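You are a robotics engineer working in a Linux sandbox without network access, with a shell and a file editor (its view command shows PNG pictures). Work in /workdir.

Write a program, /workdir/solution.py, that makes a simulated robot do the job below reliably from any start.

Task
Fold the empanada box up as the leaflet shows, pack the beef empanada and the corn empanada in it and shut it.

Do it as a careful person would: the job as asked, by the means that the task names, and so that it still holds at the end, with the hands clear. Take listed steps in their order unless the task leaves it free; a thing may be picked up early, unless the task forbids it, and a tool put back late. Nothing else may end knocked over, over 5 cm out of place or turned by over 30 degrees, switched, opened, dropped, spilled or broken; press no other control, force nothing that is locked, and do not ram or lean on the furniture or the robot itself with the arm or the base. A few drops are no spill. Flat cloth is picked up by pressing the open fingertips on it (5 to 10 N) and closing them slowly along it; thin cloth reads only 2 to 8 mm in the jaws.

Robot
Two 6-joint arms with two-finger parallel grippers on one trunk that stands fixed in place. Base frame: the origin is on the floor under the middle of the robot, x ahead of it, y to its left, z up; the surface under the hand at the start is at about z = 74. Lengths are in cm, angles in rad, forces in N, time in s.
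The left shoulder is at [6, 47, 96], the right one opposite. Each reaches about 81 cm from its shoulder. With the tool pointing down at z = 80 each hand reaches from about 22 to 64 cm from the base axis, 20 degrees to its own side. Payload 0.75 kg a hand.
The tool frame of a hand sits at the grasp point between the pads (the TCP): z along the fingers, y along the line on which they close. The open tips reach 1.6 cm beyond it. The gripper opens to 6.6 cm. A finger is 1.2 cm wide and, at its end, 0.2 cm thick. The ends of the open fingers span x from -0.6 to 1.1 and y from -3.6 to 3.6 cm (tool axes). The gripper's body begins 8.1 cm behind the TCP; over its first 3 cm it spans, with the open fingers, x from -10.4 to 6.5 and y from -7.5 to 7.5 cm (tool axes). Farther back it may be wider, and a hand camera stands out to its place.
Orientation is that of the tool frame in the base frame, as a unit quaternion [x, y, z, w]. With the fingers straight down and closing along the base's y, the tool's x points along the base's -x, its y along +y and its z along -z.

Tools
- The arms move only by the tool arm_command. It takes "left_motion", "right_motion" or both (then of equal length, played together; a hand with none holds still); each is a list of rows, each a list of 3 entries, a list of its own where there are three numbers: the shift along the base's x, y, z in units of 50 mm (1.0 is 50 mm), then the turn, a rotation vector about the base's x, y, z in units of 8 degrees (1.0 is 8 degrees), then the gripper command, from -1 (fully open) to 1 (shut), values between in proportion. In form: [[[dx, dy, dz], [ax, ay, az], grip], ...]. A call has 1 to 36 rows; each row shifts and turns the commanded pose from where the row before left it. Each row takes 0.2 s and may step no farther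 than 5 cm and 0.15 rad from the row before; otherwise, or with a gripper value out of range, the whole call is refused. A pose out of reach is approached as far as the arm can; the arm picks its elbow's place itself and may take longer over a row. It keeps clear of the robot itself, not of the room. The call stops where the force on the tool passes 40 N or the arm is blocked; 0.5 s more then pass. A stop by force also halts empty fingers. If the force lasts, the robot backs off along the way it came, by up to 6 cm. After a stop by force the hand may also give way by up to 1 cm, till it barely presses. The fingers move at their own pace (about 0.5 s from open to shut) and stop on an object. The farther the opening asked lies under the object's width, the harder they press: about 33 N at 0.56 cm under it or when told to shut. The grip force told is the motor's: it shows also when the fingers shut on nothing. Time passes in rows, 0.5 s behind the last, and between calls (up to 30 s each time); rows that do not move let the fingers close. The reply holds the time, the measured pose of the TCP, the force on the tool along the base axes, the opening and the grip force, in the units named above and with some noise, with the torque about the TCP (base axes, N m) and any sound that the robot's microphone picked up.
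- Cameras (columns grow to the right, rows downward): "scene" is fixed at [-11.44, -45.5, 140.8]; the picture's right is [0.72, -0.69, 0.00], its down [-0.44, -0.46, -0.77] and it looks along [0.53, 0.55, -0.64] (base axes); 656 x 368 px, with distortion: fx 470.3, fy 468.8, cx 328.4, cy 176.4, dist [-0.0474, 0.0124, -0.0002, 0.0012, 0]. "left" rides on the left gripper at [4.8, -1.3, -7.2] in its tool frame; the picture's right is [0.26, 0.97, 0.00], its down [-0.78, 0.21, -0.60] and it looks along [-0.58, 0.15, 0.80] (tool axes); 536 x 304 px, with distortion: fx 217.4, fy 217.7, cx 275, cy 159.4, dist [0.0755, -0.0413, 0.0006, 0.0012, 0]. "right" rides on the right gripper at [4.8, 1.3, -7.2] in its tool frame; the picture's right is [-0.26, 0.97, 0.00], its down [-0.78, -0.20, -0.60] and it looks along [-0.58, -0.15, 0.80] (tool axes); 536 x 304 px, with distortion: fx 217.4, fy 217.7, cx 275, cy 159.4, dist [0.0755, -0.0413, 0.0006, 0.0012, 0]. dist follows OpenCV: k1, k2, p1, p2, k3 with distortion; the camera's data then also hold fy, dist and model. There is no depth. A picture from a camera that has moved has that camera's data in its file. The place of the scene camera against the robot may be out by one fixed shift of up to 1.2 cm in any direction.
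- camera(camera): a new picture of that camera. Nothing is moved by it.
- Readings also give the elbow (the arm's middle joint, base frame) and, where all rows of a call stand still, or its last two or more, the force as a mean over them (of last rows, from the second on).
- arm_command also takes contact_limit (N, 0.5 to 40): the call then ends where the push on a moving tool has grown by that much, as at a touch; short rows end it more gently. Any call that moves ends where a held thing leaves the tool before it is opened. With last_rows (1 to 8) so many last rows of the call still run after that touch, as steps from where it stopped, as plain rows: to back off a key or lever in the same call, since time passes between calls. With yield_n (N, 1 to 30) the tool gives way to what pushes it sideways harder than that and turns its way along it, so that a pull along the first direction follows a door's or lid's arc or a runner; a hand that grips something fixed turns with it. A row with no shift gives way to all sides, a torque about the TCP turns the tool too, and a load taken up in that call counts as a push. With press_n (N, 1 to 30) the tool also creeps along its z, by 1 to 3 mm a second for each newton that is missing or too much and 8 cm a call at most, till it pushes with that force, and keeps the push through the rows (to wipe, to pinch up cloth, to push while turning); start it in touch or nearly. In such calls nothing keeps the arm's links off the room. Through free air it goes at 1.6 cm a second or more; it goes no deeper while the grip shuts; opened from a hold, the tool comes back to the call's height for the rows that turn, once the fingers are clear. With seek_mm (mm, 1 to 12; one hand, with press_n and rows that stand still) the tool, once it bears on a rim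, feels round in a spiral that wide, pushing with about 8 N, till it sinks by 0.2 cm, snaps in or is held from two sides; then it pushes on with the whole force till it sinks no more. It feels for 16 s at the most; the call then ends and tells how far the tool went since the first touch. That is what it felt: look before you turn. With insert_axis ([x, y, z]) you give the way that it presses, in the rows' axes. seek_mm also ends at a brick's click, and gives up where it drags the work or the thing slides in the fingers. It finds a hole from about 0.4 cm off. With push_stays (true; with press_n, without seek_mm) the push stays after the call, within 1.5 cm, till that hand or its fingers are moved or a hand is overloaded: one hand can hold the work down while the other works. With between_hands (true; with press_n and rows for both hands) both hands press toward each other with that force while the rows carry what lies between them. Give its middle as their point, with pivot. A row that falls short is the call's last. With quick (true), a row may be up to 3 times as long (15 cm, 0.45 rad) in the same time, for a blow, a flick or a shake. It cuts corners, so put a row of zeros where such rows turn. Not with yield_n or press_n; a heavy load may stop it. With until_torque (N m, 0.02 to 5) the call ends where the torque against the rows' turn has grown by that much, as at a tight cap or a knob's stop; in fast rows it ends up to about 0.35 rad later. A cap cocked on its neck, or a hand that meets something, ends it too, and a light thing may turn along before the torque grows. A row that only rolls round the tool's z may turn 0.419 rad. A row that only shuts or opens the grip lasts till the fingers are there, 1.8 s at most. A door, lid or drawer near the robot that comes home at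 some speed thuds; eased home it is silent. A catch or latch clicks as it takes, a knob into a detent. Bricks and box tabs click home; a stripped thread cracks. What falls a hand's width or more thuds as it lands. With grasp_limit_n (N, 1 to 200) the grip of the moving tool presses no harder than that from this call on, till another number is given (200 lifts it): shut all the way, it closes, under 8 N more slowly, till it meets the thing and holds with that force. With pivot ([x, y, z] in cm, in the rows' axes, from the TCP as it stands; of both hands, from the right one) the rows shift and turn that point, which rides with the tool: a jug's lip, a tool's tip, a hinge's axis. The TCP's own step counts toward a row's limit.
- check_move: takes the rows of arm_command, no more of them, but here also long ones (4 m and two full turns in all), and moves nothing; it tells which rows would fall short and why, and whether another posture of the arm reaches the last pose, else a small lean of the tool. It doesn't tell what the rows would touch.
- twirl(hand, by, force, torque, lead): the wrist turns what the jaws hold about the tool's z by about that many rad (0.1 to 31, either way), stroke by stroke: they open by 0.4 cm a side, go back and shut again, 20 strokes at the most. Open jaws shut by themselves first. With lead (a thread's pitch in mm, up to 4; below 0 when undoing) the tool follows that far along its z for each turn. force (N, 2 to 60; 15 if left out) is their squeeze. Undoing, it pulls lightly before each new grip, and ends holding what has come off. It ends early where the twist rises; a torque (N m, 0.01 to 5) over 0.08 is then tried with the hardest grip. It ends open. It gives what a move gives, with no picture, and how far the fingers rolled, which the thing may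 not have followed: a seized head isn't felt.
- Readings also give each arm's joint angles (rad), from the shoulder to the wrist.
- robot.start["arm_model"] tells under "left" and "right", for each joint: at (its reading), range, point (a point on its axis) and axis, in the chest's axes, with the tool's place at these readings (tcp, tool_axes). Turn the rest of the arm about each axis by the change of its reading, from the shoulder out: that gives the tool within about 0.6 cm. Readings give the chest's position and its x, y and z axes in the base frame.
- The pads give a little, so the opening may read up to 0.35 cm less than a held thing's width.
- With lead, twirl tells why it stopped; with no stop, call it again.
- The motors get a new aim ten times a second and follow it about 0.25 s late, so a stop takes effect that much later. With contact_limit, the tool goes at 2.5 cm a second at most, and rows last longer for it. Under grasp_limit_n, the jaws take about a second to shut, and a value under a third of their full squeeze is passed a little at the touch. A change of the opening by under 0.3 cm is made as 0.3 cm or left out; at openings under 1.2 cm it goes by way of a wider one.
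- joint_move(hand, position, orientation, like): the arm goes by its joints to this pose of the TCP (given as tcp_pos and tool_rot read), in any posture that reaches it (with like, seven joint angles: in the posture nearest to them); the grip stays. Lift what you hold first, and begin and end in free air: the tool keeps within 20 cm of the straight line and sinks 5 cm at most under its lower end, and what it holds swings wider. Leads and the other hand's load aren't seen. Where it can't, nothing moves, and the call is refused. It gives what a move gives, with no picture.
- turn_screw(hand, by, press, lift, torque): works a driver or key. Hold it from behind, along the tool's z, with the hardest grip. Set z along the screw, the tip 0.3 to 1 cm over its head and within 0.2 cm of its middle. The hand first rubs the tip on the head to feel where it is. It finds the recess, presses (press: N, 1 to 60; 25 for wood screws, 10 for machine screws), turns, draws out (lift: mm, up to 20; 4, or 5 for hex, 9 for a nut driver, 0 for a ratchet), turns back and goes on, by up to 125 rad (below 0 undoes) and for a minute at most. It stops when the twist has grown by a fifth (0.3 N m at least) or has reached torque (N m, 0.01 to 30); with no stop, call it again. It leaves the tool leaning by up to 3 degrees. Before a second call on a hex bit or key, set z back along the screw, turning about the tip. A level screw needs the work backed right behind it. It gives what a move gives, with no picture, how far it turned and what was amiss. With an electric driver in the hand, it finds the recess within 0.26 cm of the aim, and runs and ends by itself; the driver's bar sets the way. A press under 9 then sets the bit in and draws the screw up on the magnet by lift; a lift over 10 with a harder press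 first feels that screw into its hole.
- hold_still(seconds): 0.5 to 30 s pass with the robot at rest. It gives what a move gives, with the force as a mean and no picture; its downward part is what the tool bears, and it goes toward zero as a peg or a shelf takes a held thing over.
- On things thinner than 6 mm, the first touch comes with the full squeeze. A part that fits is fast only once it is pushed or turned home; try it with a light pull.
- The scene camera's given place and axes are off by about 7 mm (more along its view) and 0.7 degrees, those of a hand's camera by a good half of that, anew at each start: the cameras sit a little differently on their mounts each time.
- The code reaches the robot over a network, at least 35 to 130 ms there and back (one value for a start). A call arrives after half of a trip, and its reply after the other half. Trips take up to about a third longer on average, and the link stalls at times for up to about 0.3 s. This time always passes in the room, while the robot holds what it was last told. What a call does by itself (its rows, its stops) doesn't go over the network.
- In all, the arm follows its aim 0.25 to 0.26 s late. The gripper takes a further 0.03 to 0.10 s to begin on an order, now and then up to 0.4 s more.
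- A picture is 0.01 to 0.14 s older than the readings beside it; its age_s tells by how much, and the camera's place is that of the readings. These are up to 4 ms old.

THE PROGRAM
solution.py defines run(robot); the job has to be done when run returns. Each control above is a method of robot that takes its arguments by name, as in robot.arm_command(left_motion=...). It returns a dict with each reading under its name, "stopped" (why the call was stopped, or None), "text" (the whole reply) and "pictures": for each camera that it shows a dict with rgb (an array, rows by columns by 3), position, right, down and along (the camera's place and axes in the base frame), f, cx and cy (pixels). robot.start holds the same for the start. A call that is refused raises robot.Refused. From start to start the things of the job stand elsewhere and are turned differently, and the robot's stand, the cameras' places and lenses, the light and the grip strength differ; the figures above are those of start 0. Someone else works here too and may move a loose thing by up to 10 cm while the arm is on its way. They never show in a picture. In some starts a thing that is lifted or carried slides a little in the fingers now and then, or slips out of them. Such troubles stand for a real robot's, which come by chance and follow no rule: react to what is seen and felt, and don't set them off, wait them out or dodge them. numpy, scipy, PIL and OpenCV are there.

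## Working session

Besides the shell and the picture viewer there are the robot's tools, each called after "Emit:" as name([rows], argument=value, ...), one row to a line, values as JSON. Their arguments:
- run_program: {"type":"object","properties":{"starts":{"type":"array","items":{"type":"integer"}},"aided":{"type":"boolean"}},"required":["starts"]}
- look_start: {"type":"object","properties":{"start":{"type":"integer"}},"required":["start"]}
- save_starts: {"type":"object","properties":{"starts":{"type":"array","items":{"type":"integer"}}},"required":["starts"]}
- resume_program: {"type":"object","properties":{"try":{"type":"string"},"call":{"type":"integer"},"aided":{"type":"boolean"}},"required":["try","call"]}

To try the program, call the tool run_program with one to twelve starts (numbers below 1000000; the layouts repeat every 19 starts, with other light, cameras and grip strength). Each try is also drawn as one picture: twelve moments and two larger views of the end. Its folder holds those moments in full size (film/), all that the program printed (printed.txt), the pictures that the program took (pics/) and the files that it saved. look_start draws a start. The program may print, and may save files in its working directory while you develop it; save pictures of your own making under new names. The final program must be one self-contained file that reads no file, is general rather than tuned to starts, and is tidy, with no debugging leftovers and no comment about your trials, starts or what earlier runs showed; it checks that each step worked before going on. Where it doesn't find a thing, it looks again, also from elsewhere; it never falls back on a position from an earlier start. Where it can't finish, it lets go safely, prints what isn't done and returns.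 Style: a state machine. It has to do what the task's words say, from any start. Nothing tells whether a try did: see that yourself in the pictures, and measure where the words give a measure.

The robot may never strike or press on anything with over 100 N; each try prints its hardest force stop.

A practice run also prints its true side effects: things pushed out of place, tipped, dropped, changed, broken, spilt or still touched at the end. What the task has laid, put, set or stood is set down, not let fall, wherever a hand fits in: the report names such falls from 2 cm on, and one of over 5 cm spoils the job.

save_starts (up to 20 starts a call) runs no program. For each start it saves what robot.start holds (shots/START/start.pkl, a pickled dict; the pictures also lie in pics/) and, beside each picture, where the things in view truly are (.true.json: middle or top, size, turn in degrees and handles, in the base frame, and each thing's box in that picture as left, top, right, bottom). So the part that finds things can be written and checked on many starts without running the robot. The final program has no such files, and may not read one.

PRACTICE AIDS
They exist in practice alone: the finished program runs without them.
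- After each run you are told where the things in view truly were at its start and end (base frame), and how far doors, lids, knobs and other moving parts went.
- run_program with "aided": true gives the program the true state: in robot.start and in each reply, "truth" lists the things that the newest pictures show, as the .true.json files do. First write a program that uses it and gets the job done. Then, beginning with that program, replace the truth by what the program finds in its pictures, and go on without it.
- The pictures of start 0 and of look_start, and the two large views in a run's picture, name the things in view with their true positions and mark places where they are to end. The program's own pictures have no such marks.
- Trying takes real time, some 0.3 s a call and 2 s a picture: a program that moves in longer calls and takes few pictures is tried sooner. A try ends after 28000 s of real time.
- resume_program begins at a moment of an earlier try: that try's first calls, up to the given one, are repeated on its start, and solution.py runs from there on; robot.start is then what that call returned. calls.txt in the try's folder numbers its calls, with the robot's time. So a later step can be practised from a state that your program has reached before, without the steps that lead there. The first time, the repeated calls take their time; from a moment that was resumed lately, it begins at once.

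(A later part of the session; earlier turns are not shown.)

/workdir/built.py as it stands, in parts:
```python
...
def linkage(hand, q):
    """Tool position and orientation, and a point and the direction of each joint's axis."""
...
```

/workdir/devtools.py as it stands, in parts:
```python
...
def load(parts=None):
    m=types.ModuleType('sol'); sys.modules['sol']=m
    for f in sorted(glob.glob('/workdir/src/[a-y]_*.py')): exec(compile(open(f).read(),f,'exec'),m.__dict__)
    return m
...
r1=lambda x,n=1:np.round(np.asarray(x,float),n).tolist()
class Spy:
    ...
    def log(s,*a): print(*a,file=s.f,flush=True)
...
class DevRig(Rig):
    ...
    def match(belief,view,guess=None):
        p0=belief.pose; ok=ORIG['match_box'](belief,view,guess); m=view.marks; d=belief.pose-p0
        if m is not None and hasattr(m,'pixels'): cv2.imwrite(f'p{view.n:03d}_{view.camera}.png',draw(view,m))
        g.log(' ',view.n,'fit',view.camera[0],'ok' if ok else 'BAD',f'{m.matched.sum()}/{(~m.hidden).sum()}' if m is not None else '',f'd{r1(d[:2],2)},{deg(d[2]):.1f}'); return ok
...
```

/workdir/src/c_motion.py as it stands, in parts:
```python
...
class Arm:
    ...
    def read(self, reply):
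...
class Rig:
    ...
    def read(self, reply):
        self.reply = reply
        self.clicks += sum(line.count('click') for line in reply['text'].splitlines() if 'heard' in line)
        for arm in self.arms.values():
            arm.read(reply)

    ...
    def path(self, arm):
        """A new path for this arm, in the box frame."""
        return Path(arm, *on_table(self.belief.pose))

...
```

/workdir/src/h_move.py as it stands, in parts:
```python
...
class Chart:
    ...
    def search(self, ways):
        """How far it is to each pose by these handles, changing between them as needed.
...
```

```bash
cd /workdir
grep -h "heard" runs/062*/log.txt runs/063*/log.txt | cut -c1-190; echo; grep -n "JOB FrontRoll" -A32 runs/063_start11/log.txt | grep -v " fit \|JUMP" | cut -c1-170 | tail -42; sed -n 1,200p src/d_room.py | head -50; grep -n "JOINT_STIFFNESS\|^TIP\|^def finger" -A2 src/a_geom.py | head -30
```

```text
284 perform |l e[0.01,0.03,-0.09] 0.2 F[2,-4,0] o0.86/28 | 33.6,19.5,176 T=80 I=100 S+=89 S-=89 heard: click, click
319 perform |l e[-0.11,-0.26,-0.01] 0.5 F[4,-5,4] o0.87/32 | 36.0,16.1,178 T=80 I=100 S+=89 S-=89 heard: click, click
271 perform |l e[0.06,-0.23,-0.18] 0.4 F[5,-4,1] o0.86/29 | 34.4,19.7,175 T=80 I=100 S+=89 S-=89 heard: click, click
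231 perform |l e[0.09,-0.21,-0.09] 0.4 F[5,-4,2] o0.86/31 | 33.7,18.9,174 T=80 I=100 S+=89 S-=89 heard: click, click
313 perform |l e[0.1,0.03,-0.16] 0.2 F[5,-4,-0] o0.85/31 | 32.2,17.9,175 T=80 I=100 S-=89 heard: click, click
312 perform |r e[-0.02,-0.29,-0.23] 0.1 F[-10,-6,3] o0.86/30 | 41.6,0.4,29 T=81 I=100 S+=89 heard: click, click

342-353 perform |l e[0.04,-0.43,0.06] 0.7 F[-0,-4,5] o0.17/32 | 36.9,16.2,179 F=86 Ef+=88 Ef-=88
343-354 perform |l e[0.04,-0.4,0.06] 0.5 F[7,-9,8] o0.21/33 | 36.9,16.2,179 F=93 T=-5.3 I=17 S+=78 Ef+=104 Ef-=104
344-355 perform |l e[0.03,-0.39,0.05] 0.7 F[-2,-2,2] o0.17/33 | 36.9,16.2,179 F=90 I=15 Ef+=90 Ef-=90
345-356 perform |l e[0.04,-0.44,0.07] 0.5 F[-2,-3,1] o0.17/34 | 37.0,16.2,179 F=85 T=-5.4 I=14 Ef+=88 Ef-=88
346-357 perform |l e[0.04,-0.37,0.05] 0.3 F[5,-7,5] o0.21/33 | 37.0,16.2,179 F=93 T=-5.3 I=17 Ef+=104 Ef-=103
347-358 perform |l e[0.03,-0.38,0.06] 0.5 F[-4,-1,2] o0.17/33 | 37.0,16.1,179 F=89 I=15 Ef+=89 Ef-=89
348-359 perform |l e[0.02,-0.4,0.07] 0.4 F[-2,-2,1] o0.17/33 | 37.0,16.1,179 F=85 I=14 Ef+=88 Ef-=88
349-360 perform |l e[0.02,-0.36,0.04] 0.1 F[4,-6,4] o0.21/32 | 37.0,16.1,179 F=93 T=-5.2 I=16 Ef+=103 Ef-=103
350-361 perform |l e[0.01,-0.37,0.09] 0.4 F[-2,-2,0] o0.17/33 | 37.0,16.1,179 F=89 I=14 Ef+=89 Ef-=89
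351-362 perform |l e[0.02,-0.38,0.07] 0.6 F[-3,-2,1] o0.17/33 | 37.0,16.1,179 F=86 T=-5.3 Ef+=88 Ef-=88
352-363 perform |l e[0.02,-0.33,0.04] 0.3 F[4,-7,5] o0.21/33 | 37.0,16.1,179 F=93 T=-5.2 I=16 Ef+=104 Ef-=103
353-364 perform |l e[0.11,-0.06,-0.11] 0.4 F[-4,3,-4] o3.01/0 | 37.0,16.1,179 F=74 T=-1.2 I=32 Ef+=85 Ef-=85
354-365 perform |l e[0.09,-0.15,-0.19] 0.6 F[0,-2,-2] | 37.0,16.1,179 T=-0.6 I=40 S+=76 S-=76
--
375:JOB FrontRoll top 0.59 left (0, 0, 1, 22) hold ([-2.0, 5.0], 31) at [36.4, 16.0],180 cpu0
378-389 CHECK_BOX err[-0.3, 0.1],1.1 F~30(52) T~84(-0) I~96(41) S+~89(76) S-~89(76) Ef+~90(77) Ef-~90(76) | 37.1,16.4,179  cpu0
379-390 run |r e[0.42,0.18,-0.04] 1.3 F[1,0,20] | 37.1,16.4,179 
382-393 CHECK_BOX err[-0.4, -0.1],1.1 F~30(52) T~84(-0) I~96(41) S+~89(76) S-~89(76) Ef+~90(77) Ef-~90(76) | 37.1,16.4,179  cpu0
383-394 perform |l e[0.32,0.02,0.08] 0.8 F[4,-8,4] | 37.1,16.4,179 F=91 S+=75 S-=75 Ef+=93 Ef-=93
384-395 perform |l e[0.33,0.25,0.63] 0.9 F[6,-7,9] o4.93/8 | 37.2,16.3,179 F=92 T=-2.6 I=67 S+=74 S-=74 Ef+=94 Ef-=94
385-396 perform |l e[0.15,0.22,0.14] 0.7 F[-1,-4,6] o5.18/4 | 37.2,16.3,179 F=90 T=-2.4 I=38 Ef+=90 Ef-=90
386-397 STOP at key 4 stopped in row 5 (left hand): the held thing left the tool; the commanded pose is now the measured one 37.3,15.6,180 F=72 T=-2.5 I=59 L=39 Ef+=84 Ef
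387-398 perform |l e[0.43,0.28,-0.24] 0.5 F[4,-5,1] o4.72/1 | 37.3,15.2,-180 F=71 T=-2.4 I=46 Ef+=83 Ef-=83
388-399 perform |l e[0.44,0.63,-0.08] 0.9 F[-2,0,2] o5.08/1 | 37.3,15.2,-180 F=78 Ef+=86 Ef-=86
389-400 perform |l e[0.54,0.26,-0.33] 0.9 F[3,-4,2] o4.51/1 | 37.3,15.2,-180 F=72 Ef+=84 Ef-=84
390-401 perform |l e[0.66,0.02,-0.6] 1.1 F[3,-4,3] o4.2/0 | 37.3,15.2,-180 F=69 T=-1.9 Ef+=83 Ef-=82
391-402 perform |l e[0.41,0.3,-0.27] 0.4 F[-1,2,2] o2.9/0 | 37.3,15.2,-180 F=76 T=-1.6 Ef+=85 Ef-=85
392-403 perform |l e[0.01,0.47,0.03] 0.7 F[1,-2,2] o3.33/1 | 37.3,15.2,-180 F=77
393-404 perform |l e[0.02,0.69,0.13] 1.0 F[-6,3,1] o0.17/33 | 37.3,15.2,-180 F=88 T=-5.6 I=16 Ef+=89 Ef-=89
394-405 perform |l e[-0,0.69,0.13] 0.9 F[-4,3,-1] o0.17/33 | 37.3,15.2,-180 F=84 I=15 Ef+=88 Ef-=88
395-406 perform |l e[0.03,0.71,0.13] 1.0 F[3,-2,2] o0.21/33 | 37.3,15.2,-180 F=92 T=-5.2 I=16 Ef+=96 Ef-=95
396-407 perform |l e[0.04,0.69,0.15] 0.8 F[-5,3,0] o0.17/32 | 37.3,15.2,-180 F=88 I=15 Ef+=89 Ef-=89
397-408 perform |l e[0.02,0.65,0.13] 0.9 F[-5,3,-0] o0.17/33 | 37.3,15.2,-180 F=84 I=14 Ef+=88 Ef-=88
398-409 perform |l e[0.05,0.72,0.12] 1.1 F[2,-3,2] o0.17/33 | 37.3,15.2,-180 F=92 T=-5.1 I=15 Ef+=97 Ef-=97
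399-410 perform |l e[0.04,0.69,0.13] 0.8 F[-3,3,-0] o0.17/33 | 37.3,15.2,-180 F=88 I=14 Ef+=89 Ef-=89
400-411 perform |l e[0.03,0.66,0.12] 0.7 F[-6,3,0] o0.17/33 | 37.3,15.2,-180 F=84 Ef+=88 Ef-=88
401-412 perform |l e[0.05,0.69,0.13] 1.1 F[3,-2,2] o0.17/33 | 37.3,15.2,-180 F=92 I=15 Ef+=96 Ef-=96
402-413 perform |l e[0.04,0.67,0.17] 0.7 F[-4,3,0] o0.17/34 | 37.3,15.2,-180 F=88 I=14 Ef+=89 Ef-=89
403-414 perform |l e[0.03,0.64,0.15] 0.7 F[-4,3,-0] o0.17/33 | 37.3,15.2,-180 F=84 Ef+=88 Ef-=88
404-415 perform |l e[0.06,0.73,0.13] 1.1 F[2,-2,2] o0.17/33 | 37.3,15.2,-180 F=92 I=16 Ef+=96 Ef-=96
405-416 perform |l e[0.15,0.2,-0.03] 0.6 F[-2,3,-4] o3.01/0 | 37.3,15.2,-180 F=64 T=-1.4 I=32 Ef+=81 Ef-=81
406-417 perform |l e[0.16,0.09,-0.22] 0.7 F[0,-1,-3] | 37.3,15.2,-180 F=67 T=-0.9 I=37 Ef+=82 Ef-=82


# ---------------------------------------------------------------- keeping clear

PLATE_FRONT, PLATE_TOP = 18.0, 83.5
BOARD_HALF, BOARD_LOADED = vec(7.5, 10.5), 3.5
LEAFLET_HALF, LEAFLET_DEEP, LEAFLET_HIGH = 21.0, 19.3, 26.5
FINGER_BALLS = vec([0.4, 0.2, 0.7, 0.8], [0.4, 0.6, -1.3, 1.4], [0.3, 1.3, -3.8, 2.2], [0.1, 2.0, -6.3, 2.6])
BODY_BALLS = vec([0, 5.2, -10, 2.6], [0, -5.2, -10, 2.6], [0, 0, -10, 3.0], [-4.5, 0, -13, 2.6], [-8, 0, -12, 3.2],
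                 [4.2, 0, -9, 2.4], [0, 0, -14.5, 3.8], [0, 0, -19.5, 3.6])
FINGER_HULL = vec([-0.08, 0, 1.67], [0.91, 0, 1.67], [0.91, 0.2, 1.67], [-1.8, 0, -5.6], [2.35, 1.7, -3.2], [-1.8, 5, -5.6],
                  [1.6, 5, -4.4])
RADII = np.concatenate([FINGER_BALLS[:, 3].repeat(2), BODY_BALLS[:, 3]])
BODY = slice(2 * len(FINGER_BALLS), None)


def hand_balls(p, R, gap):
    """Centres of balls (RADII) that cover a hand, from the fingertips to the wrist."""
    sides = np.tile([1, -1], len(FINGER_BALLS))
    local = np.concatenate([FINGER_BALLS[:, :3].repeat(2, 0), BODY_BALLS[:, :3]])
    local[:len(sides), 1] *= sides
    spread = np.concatenate([sides, np.zeros(len(BODY_BALLS))])[:, None] * EY / 2
    local = local + spread * np.asarray(gap)[..., None, None]
    return p[..., None, :] + local @ np.swapaxes(R, -1, -2)


def forearm_balls(hand, q):
    elbow, wrist = linkage(hand, q)[2][2:4]
    return wrist + np.outer([0.2, 0.4, 0.6, 0.8], elbow - wrist)


def apart(a, radii_a, b, radii_b):
    """The gap between each set of balls in `a` and each set in `b`."""
    gaps = [(cdist(a.reshape(-1, 3), balls) - radii_b).min(1).reshape(len(a), -1) - radii_a for balls in b]
    return np.min(gaps, 2).T


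def beyond_rectangle(points, pose, half):
    """Level distance of points from a rectangle at pose (x, y, yaw); negative inside."""
    local = np.abs((points[..., :2] - pose[:2]) @ turn_z(pose[2])[:2, :2]) - half
    return norm(np.maximum(local, 0), axis=-1) + np.minimum(local.max(-1), 0)


def card_points(angles):
    """Points on the edges and across the faces of all panels, in the box frame, and their panels."""
    R, t = panel_frames(angles)
    middles = vec([[*outline.mean(0), HALF] for outline in OUTLINE])
    rim, panel = EDGE_POINT[::2], EDGE_PANEL[::2]
    points = np.concatenate([rim, (rim + middles[panel])[::2] / 2, middles])
    panel = np.concatenate([panel, panel[::2], np.arange(COUNT)])
74:JOINT_STIFFNESS = vec(50, 265, 227, 78, 37, 10.4)
75-OPEN = 6.6
76:TIP = vec(0.35, 0, 1.78)
77-
78-
79:def finger(side, gap=OPEN):
80-    """The end of one finger's inner face in the tool frame."""
81-    return TIP + side * gap / 2 * EY
```

```bash
cd /workdir && cat > t30.py <<'E'
import sys; sys.path.insert(0,'/workdir')
from devtools import *
import glob,re
rows=[]
for d in sorted(glob.glob('/workdir/runs/06[23]_*')):
    L=open(d+'/log.txt').read().split('\n'); lastfit=None; job=''
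    for l in L:
        if l.startswith('JOB'): job=l
        m=re.match(r'\s+(\d+) fit ([lr])',l)
        if m: lastfit=(int(m[1]),m[2])
        m=re.match(r'(\d+) run \|([lr]) e\[(.*?)\] \S+ F\[(.*?)\]',l)
        if m and lastfit and lastfit[1]==m[2] and int(m[1])-lastfit[0]<=2 and 'hold (' in job and not re.search('Shut|BackWall',job):
            hand={'l':'left','r':'right'}[m[2]]
            try: v=pickle.load(open(f'{d}/v{lastfit[0]:03d}_{hand}.pkl','rb'))
            except: continue
            q=v['joints']; p,R,pts,ax=linkage(hand,q); tip=p+R@TIP
            J=np.vstack([np.cross(ax,tip-pts).T/100,ax.T])
            dq=np.linalg.solve(J,[0,0,-1,0,0,0]); a=Arm(hand,None); sag,band=a.lag(q)
            fr=np.clip(dq*0.03/0.001,-1,1)
            W=np.linalg.solve(J.T,JOINT_STIFFNESS*band*fr)
            C=J@np.diag(1/JOINT_STIFFNESS)@J.T
            F=vec(eval(m[4])); e=vec(eval(m[3]))
            rows.append((d[-10:],m[1],m[2],'STOP' if 'TROUBLE' in l else round(norm(F)),r1(F,0),'pred',r1(-W[:3],0),round(norm(-W[:3]+23*UP)),'kz',round(0.01/C[2,2]),'ez',e[2],'q',r1(q[[1,2,4]],2)))
import collections
ok=[r for r in rows if r[3]!='STOP']
print(len(ok),np.percentile([r[3] for r in ok],[0,10,50,90,100]),np.corrcoef([r[3] for r in ok],[r[7] for r in ok])[0,1],np.corrcoef([r[3] for r in ok],[r[11] for r in ok])[0,1])
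seen=set()
for r in rows:
    if (r[3]=='STOP' or r[3]>30 or r[3]<18) and (r[0],r[3]=='STOP') not in seen: seen.add((r[0],r[3]=='STOP')); print(*r)
for d in sorted(set(r[0] for r in ok)): print(d,[ (h,[r[3] for r in ok if r[0]==d and r[2]==h][:14]) for h in 'lr'])
E
python3 t30.py
```

```text
219 [20. 21. 26. 31. 38.] -0.1488385562748161 0.1506973214651155
062_start0 41 l 34 [15.0, -5.0, 30.0] pred [-17.0, 9.0, 8.0] 37 kz 8 ez -0.02 q [0.8, 1.43, 1.29]
62_start10 48 l 33 [12.0, -4.0, 31.0] pred [-11.0, 6.0, 10.0] 35 kz 7 ez -0.01 q [0.54, 1.95, 0.56]
62_start12 41 l 36 [3.0, 9.0, 35.0] pred [-11.0, 9.0, 9.0] 35 kz 10 ez 0.02 q [0.61, 1.83, 1.07]
062_start5 327 l 37 [4.0, -7.0, 36.0] pred [1.0, -1.0, 8.0] 31 kz 13 ez -0.15 q [0.44, 1.98, 0.78]
062_start6 247 l 32 [-2.0, 11.0, 30.0] pred [-10.0, 10.0, 10.0] 36 kz 7 ez 0.0 q [0.65, 1.77, 0.55]
63_start13 52 r STOP [1.0, 3.0, 5.0] pred [-11.0, -23.0, 8.0] 40 kz 5 ez 0.0 q [0.91, 1.17, 0.77]
63_start14 97 l 33 [7.0, -4.0, 32.0] pred [-21.0, 12.0, 8.0] 39 kz 8 ez -0.13 q [0.9, 1.21, 1.5]
63_start17 46 l 35 [2.0, 10.0, 33.0] pred [-10.0, 9.0, 9.0] 35 kz 9 ez -0.05 q [0.57, 1.9, 0.88]
063_start2 31 l 33 [3.0, 11.0, 31.0] pred [-11.0, 12.0, 9.0] 35 kz 7 ez 0.06 q [0.68, 1.67, 0.89]
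063_start3 45 l 31 [-4.0, 4.0, 30.0] pred [0.0, -0.0, 8.0] 31 kz 11 ez -0.1 q [0.61, 1.65, 1.09]
063_start4 33 l STOP [0.0, -1.0, 6.0] pred [-10.0, 5.0, 9.0] 34 kz 11 ez 0.0 q [0.45, 2.16, 0.85]
063_start4 43 l 38 [10.0, -4.0, 36.0] pred [-10.0, 5.0, 9.0] 34 kz 11 ez -0.06 q [0.46, 2.15, 0.86]
062_start0 [('l', [34, 34, 27, 28, 30, 25, 26, 28, 28]), ('r', [31, 24, 25, 25, 24, 28, 24, 20, 21, 24])]
062_start1 [('l', [30, 28, 28, 27, 28]), ('r', [26, 21, 24, 23, 22, 25, 24, 25, 23, 25, 24, 24])]
062_start5 [('l', [27, 37, 26, 24, 22, 28, 30]), ('r', [27, 26, 22, 21, 23, 21, 25, 26, 23])]
062_start6 [('l', [32, 35, 35, 26, 26, 28, 28]), ('r', [26, 27, 24, 22, 27, 30, 27, 26, 30, 26, 26, 23, 25, 22])]
063_start2 [('l', [33, 31, 33]), ('r', [20, 26, 24, 26, 25, 26, 26, 23, 27, 27, 24, 26, 26])]
063_start3 [('l', [31]), ('r', [23, 28, 22, 21, 21, 24, 21, 27, 23, 21, 21, 22, 21, 20])]
063_start4 [('l', [38, 36, 36, 38, 37, 37, 37]), ('r', [])]
063_start9 [('l', [28, 30]), ('r', [28, 25, 24, 23, 24, 28, 26, 24, 25, 23, 20, 24, 26, 24])]
62_start10 [('l', [33, 30, 28, 30, 29, 25, 28, 29, 24, 28]), ('r', [22, 27, 23, 27, 20, 22, 27, 22, 24])]
62_start12 [('l', [36, 30, 33, 35, 27, 30, 27, 30, 27, 29, 28]), ('r', [24, 25, 26, 24, 27, 25])]
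63_start11 [('l', [24, 25, 24, 25, 29]), ('r', [23, 23, 28, 20, 26, 27, 23, 25, 25, 29, 24, 24, 20])]
63_start14 [('l', [33]), ('r', [21, 20, 28, 25, 21, 22, 26, 23, 21, 24, 21, 23, 21, 21])]
63_start17 [('l', [35, 28]), ('r', [29, 27, 21, 29, 31, 30, 27, 30, 29, 27, 27])]
```

```bash
cd /workdir && cat src/g_look.py | sed -n 150,343p; grep -n "def expect_angles" -A16 src/b_vision.py; grep -n "^def tool_axes\|^def leaning" -A7 src/a_geom.py
```

```text
def explain(belief, views, names):
    """The belief after scanning these hinges and fitting the box to the views; None if it fits none."""
    best, most = None, -np.inf
    for guess in [{'flap': angle} for angle in LIFTED_FLAP] if 'flap' in names else [{}]:
        trial = copy.deepcopy(belief)
        trial.expect_angles(guess)
        scan_hinges(trial, views, names)
        if sum(view.marks.matched.sum() for view in views if match_box(trial, view)) > 40:
            score = sum(resemblance(view, *trial.camera_on_box(view), trial.angles) for view in views)
            best, most = (trial, score) if score > most else (best, most)
    return best


# ---------------------------------------------------------------- looking

CAMERA_PLACE = vec(4.8, 0, -7.2)
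PARKED = {'left': vec(27, 42, 100), 'right': vec(27, -38, 100)}
LOOKOUTS = {'left': ((38, 22), (46, 36), (36, 6)), 'right': ((42, -20), (48, -8), (34, -30))}
ANYWHERE = vec(40, 20, 0), (20, 28, np.pi / 2)


class Moved(Trouble):
    """A thing is not where it was."""


class Lost(Trouble):
    """No view shows the box in the shape that it is thought to have."""


def parked(hand):
    return PARKED[hand], tool_axes(-UP, turn_z(SIGN[hand] * 0.4) @ EY)


def park(rig, *arms):
    for arm in arms:
        if norm(arm.aim()[0] - PARKED[arm.hand]) > 3:
            rig.travel(arm, *parked(arm.hand))


def viewpoints(rig, arm, target, distances, aims=(43,)):
    """Reachable tool poses, with their joint angles, from which a hand's camera sees a point so far off the fingers."""
    eyes = vec([CAMERA_PLACE + distance * turn_y(-rad(aim)) @ UP for distance in distances for aim in aims])
    R = vec([tool_axes(leaning(toward, lean), np.cross(UP, toward))
             for toward in turn_z(rad(np.arange(0, 360, 20))) @ EX for lean in (-30, -15, 0, 15, 30)])
    p, R = np.concatenate([target - R @ eye for eye in eyes]), np.concatenate([R] * len(eyes))
    q = rig.belief.joints(arm.hand, p, R, sag=False)
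    clear = (rig.clearance(hand_balls(p, R, OPEN)) - RADII).min(1)
    good = (joint_margin(q) > 0.1) & (clear > 4) & (np.abs(q[:, 3]) < 1.3) & (q[:, 4] > 0.5) & (p[:, 2] > TABLE + 11)
    return p[good], R[good], q[good]


def look_with(rig, arm, picture=None):
    view = rig.view(arm.hand, picture)
    if arm.opening > OPEN - 0.1:
        arm.view, arm.mounted = view, arm.mounted or rig.belief.calibrate_mount(view)
    return view


def look_from_best(rig, arm, p, R, costs):
    """A view from the cheapest of these tool poses that the hand can get to."""
    park(rig, rig.arms[OTHER[arm.hand]])
    for k in np.argsort(costs)[:5]:
        try:
            rig.travel(arm, p[k], R[k])
            return look_with(rig, arm)
        except NoWay:
            continue
    raise NoWay(f'the {arm.hand} hand has no place to look from')


def look_down(rig, arm, spot):
    """A view of a spot of the table by a hand's camera, as steeply from above as the arm can."""
    p, R, q = viewpoints(rig, arm, vec(*spot[:2], TABLE + 2), (30,), (24,))
    return look_from_best(rig, arm, p, R, norm(q - arm.q, axis=1) / 8 + R[:, 2] @ turn_y(-rad(24)) @ UP)


def doubt(rig, arm, p, R, names):
    """How uncertain the box's place and these hinges would be after a look from this tool pose."""
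    view, (origin, axes) = arm.view, on_table(rig.belief.pose)
    eye, aim = p + R @ view.mount[1], R @ view.mount[0]
    marks = Marks(view, axes.T @ aim, (eye - origin) @ axes, rig.belief.angles)
    if len(marks.kind) == 0:
        return np.inf
    covered = view.sample(cv2.dilate(view.covered.astype(np.float32), np.ones((25, 25))), marks.pixels)
    backed = (marks.kind != OUTLINE_EDGE) | rig.room.bare_table(eye, view.rays(marks.pixels, aim))
    jacobian = marks.jacobian[backed & (covered == 0)] / 4
    watched = np.isin(NAMES, names)
    prior = np.concatenate([[0.8] * 3, [0.02] * 3, np.where(watched, 0.4, 0.04)])
    spread = np.sqrt(np.diag(np.linalg.inv(jacobian.T @ jacobian + np.diag(prior**-2))))
    return 3 * spread[:3].sum() + deg(spread[6:][watched]).sum() + 100 / (10 + len(jacobian))


def look_at_hinges(rig, names, earlier):
    """A view that shows the box and these hinges well, from another side than the earlier views."""
    origin, axes = on_table(rig.belief.pose)
    points, panels = card_points(rig.belief.angles)
    shown = np.isin(panels, [INDEX[name] for name in names or ['floor']])
    target, choices = origin + axes @ (0.7 * points[shown].mean(0) + 0.3 * points.mean(0)), []
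    for arm in rig.arms.values():
        p, R, q = viewpoints(rig, arm, target, (30,), (22, 43))
        costs = vec([doubt(rig, arm, *pose, names) for pose in zip(p, R)]) + norm(q - arm.q, axis=1) / 2
        for view in earlier:
            costs += np.maximum(20 - norm(p + R @ CAMERA_PLACE - view.t, axis=1), 0)
        choices.append((costs.min(initial=np.inf) + (arm is rig.right), arm, p, R, costs))
    return look_from_best(rig, *min(choices, key=lambda choice: choice[0])[1:])


def inspect(rig, names=()):
    """Bring the box's pose and these hinges up to date; what is not as expected is looked at again."""
    belief, names, views = rig.belief, list(names), []
    belief.loosen_box(0.8, 0.04)
    for look in range(4):
        views.append(look_at_hinges(rig, names, views))
        if look % 2 == 0:
            views.append(rig.view('scene'))
        found = explain(belief, views, names)
        if found is None:
            moved = find_box(belief, views[-2:], *((belief.pose, (14, 14, 0.7)) if look < 2 else ANYWHERE))
            if moved is not None:
                belief.expect_box(*moved.pose, 0.8, 0.04)
                found = explain(belief, views, names)
        if found is not None and (look > 0 or np.abs(found.angles - belief.angles).max() < rad(9)):
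            belief.take_over(found)
            return
    raise Lost('the box was not found')


def check_box(rig, arm, close_look=True):
    """See that the box is still there just before a hand touches it, and refine its pose by that hand's camera."""
    before, amiss = rig.belief.pose, False
    rig.belief.loosen_box(0.4, 0.02)
    for camera in (arm.hand, 'scene') if close_look else ['scene']:
        view = rig.view(camera)
        if not match_box(rig.belief, view):
            amiss |= view.marks is not None and (~view.marks.hidden).sum() > 35
        elif norm((rig.belief.pose - before) * [1, 1, 15]) > 2.0:
            raise Moved('the box has shifted')
        elif view.marks.matched.sum() > 35:
            return
    if amiss and rig.wary:
        raise Moved('the box is not where it was')


def calibrate(rig, arm, count):
    """Look at the box in several different postures, which tells the arm's errors; returns the views."""
    origin, axes = on_table(rig.belief.pose)
    middle = origin + 6 * axes[:, 1]
    nearer = middle + 9 * axes[:, 1] * np.sign((shoulder(arm.hand) - middle) @ axes[:, 1])
    p, R, q = (np.concatenate(part) for part in zip(*(viewpoints(rig, arm, spot, (27, 34)) for spot in (middle, nearer))))
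    views, tried, weights = [], [arm.q], vec(1, 1, 1, 1.5, 1.5, 0.6)
    while len(views) < count and len(tried) <= count + 3 and len(q):
        view = look_from_best(rig, arm, p, R, -cdist(q * weights, vec(tried) * weights).min(1))
        tried.append(arm.q)
        if match_box(rig.belief, view) or match_box(
                rig.belief, view, locate_box(rig.belief, view, rig.belief.pose, (7, 7, 0.25))[0]):
            views.append(view)
    return views


def map_room(rig, views):
    board, board_score = locate_board(rig.belief, views)
    leaflet, leaflet_score = locate_leaflet(rig.belief, views)
    rig.room.board = board if board_score > 0.5 else None
    rig.room.leaflet = leaflet if leaflet_score > 0.5 else None
    rig.room.table = locate_table(rig.belief, views)


def survey(rig):
    """Find the table, the box, the board and the leaflet, and learn the arms' and cameras' errors."""
    pictures = rig.robot.start['pictures']
    views = [rig.view('scene', pictures['scene'])] + [look_with(rig, arm, pictures[arm.hand]) for arm in rig.arms.values()]
    for arm in rig.arms.values():
        rig.jump(arm, inverse(arm.hand, *parked(arm.hand)))
    views.append(rig.view('scene'))
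    map_room(rig, views)
    found = find_box(rig.belief, [view for view in views if view.camera != 'right'], *ANYWHERE)
    for spot in LOOKOUTS['left']:
        if found is None:
            views.append(look_down(rig, rig.left, spot))
            found = find_box(rig.belief, views[-1:], *ANYWHERE)
    if found is None:
        raise Trouble('the box was not found')
    rig.belief.take_over(found)
    for view in views:
        match_box(rig.belief, view)
    map_room(rig, views)
    views += calibrate(rig, rig.left, 4) + calibrate(rig, rig.right, 4)
    for spot in LOOKOUTS['right']:
        views.append(look_down(rig, rig.right, spot))
        map_room(rig, views)
        if rig.room.board is not None:
            break
259:    def expect_angles(self, degrees, deviation=4):
260-        """Take these hinges to be at about these angles (by name)."""
261-        for name, angle in degrees.items():
262-            self.reset(self.HINGES[[INDEX[name]]], rad(angle), rad(deviation if angle else 1))
263-
264-    def joint_errors(self, hand, q, state):
265-        sag = np.concatenate([[0], state[self.ARM[hand] + self.SAG], [0]])
266-        return state[self.ARM[hand] + self.OFFSETS] + sag * gravity_torques(hand, q)
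267-
268-    def tool(self, hand, q, state=None):
269-        """Where the tool truly is at these joint readings."""
270-        state = self.mean if state is None else state
271-        base = state[self.ARM[hand] + self.BASE]
272-        p, R = linkage(hand, q + self.joint_errors(hand, q, state))[:2]
273-        return shoulder(hand) + base[:3] + turn(base[3:]) @ (p - shoulder(hand)), turn(base[3:]) @ R
274-
275-    def joints(self, hand, p, R, sag=True):
55:def tool_axes(along, closing):
56-    """Tool orientation with the fingers along `along`, closing as near to `closing` as can be."""
57-    z = unit(vec(along))
58-    y = unit(closing - z * np.dot(closing, z))
59-    return np.column_stack([np.cross(y, z), y, z])
60-
61-
62:def leaning(toward, degrees):
63-    """Direction of fingers that point down and, by so many degrees, toward a level direction."""
64-    return np.sin(rad(degrees)) * unit(vec(toward)) - np.cos(rad(degrees)) * UP
65-
66-
67-# ---------------------------------------------------------------- the arms
68-
69-SIGN = {'left': -1.0, 'right': 1.0}
```

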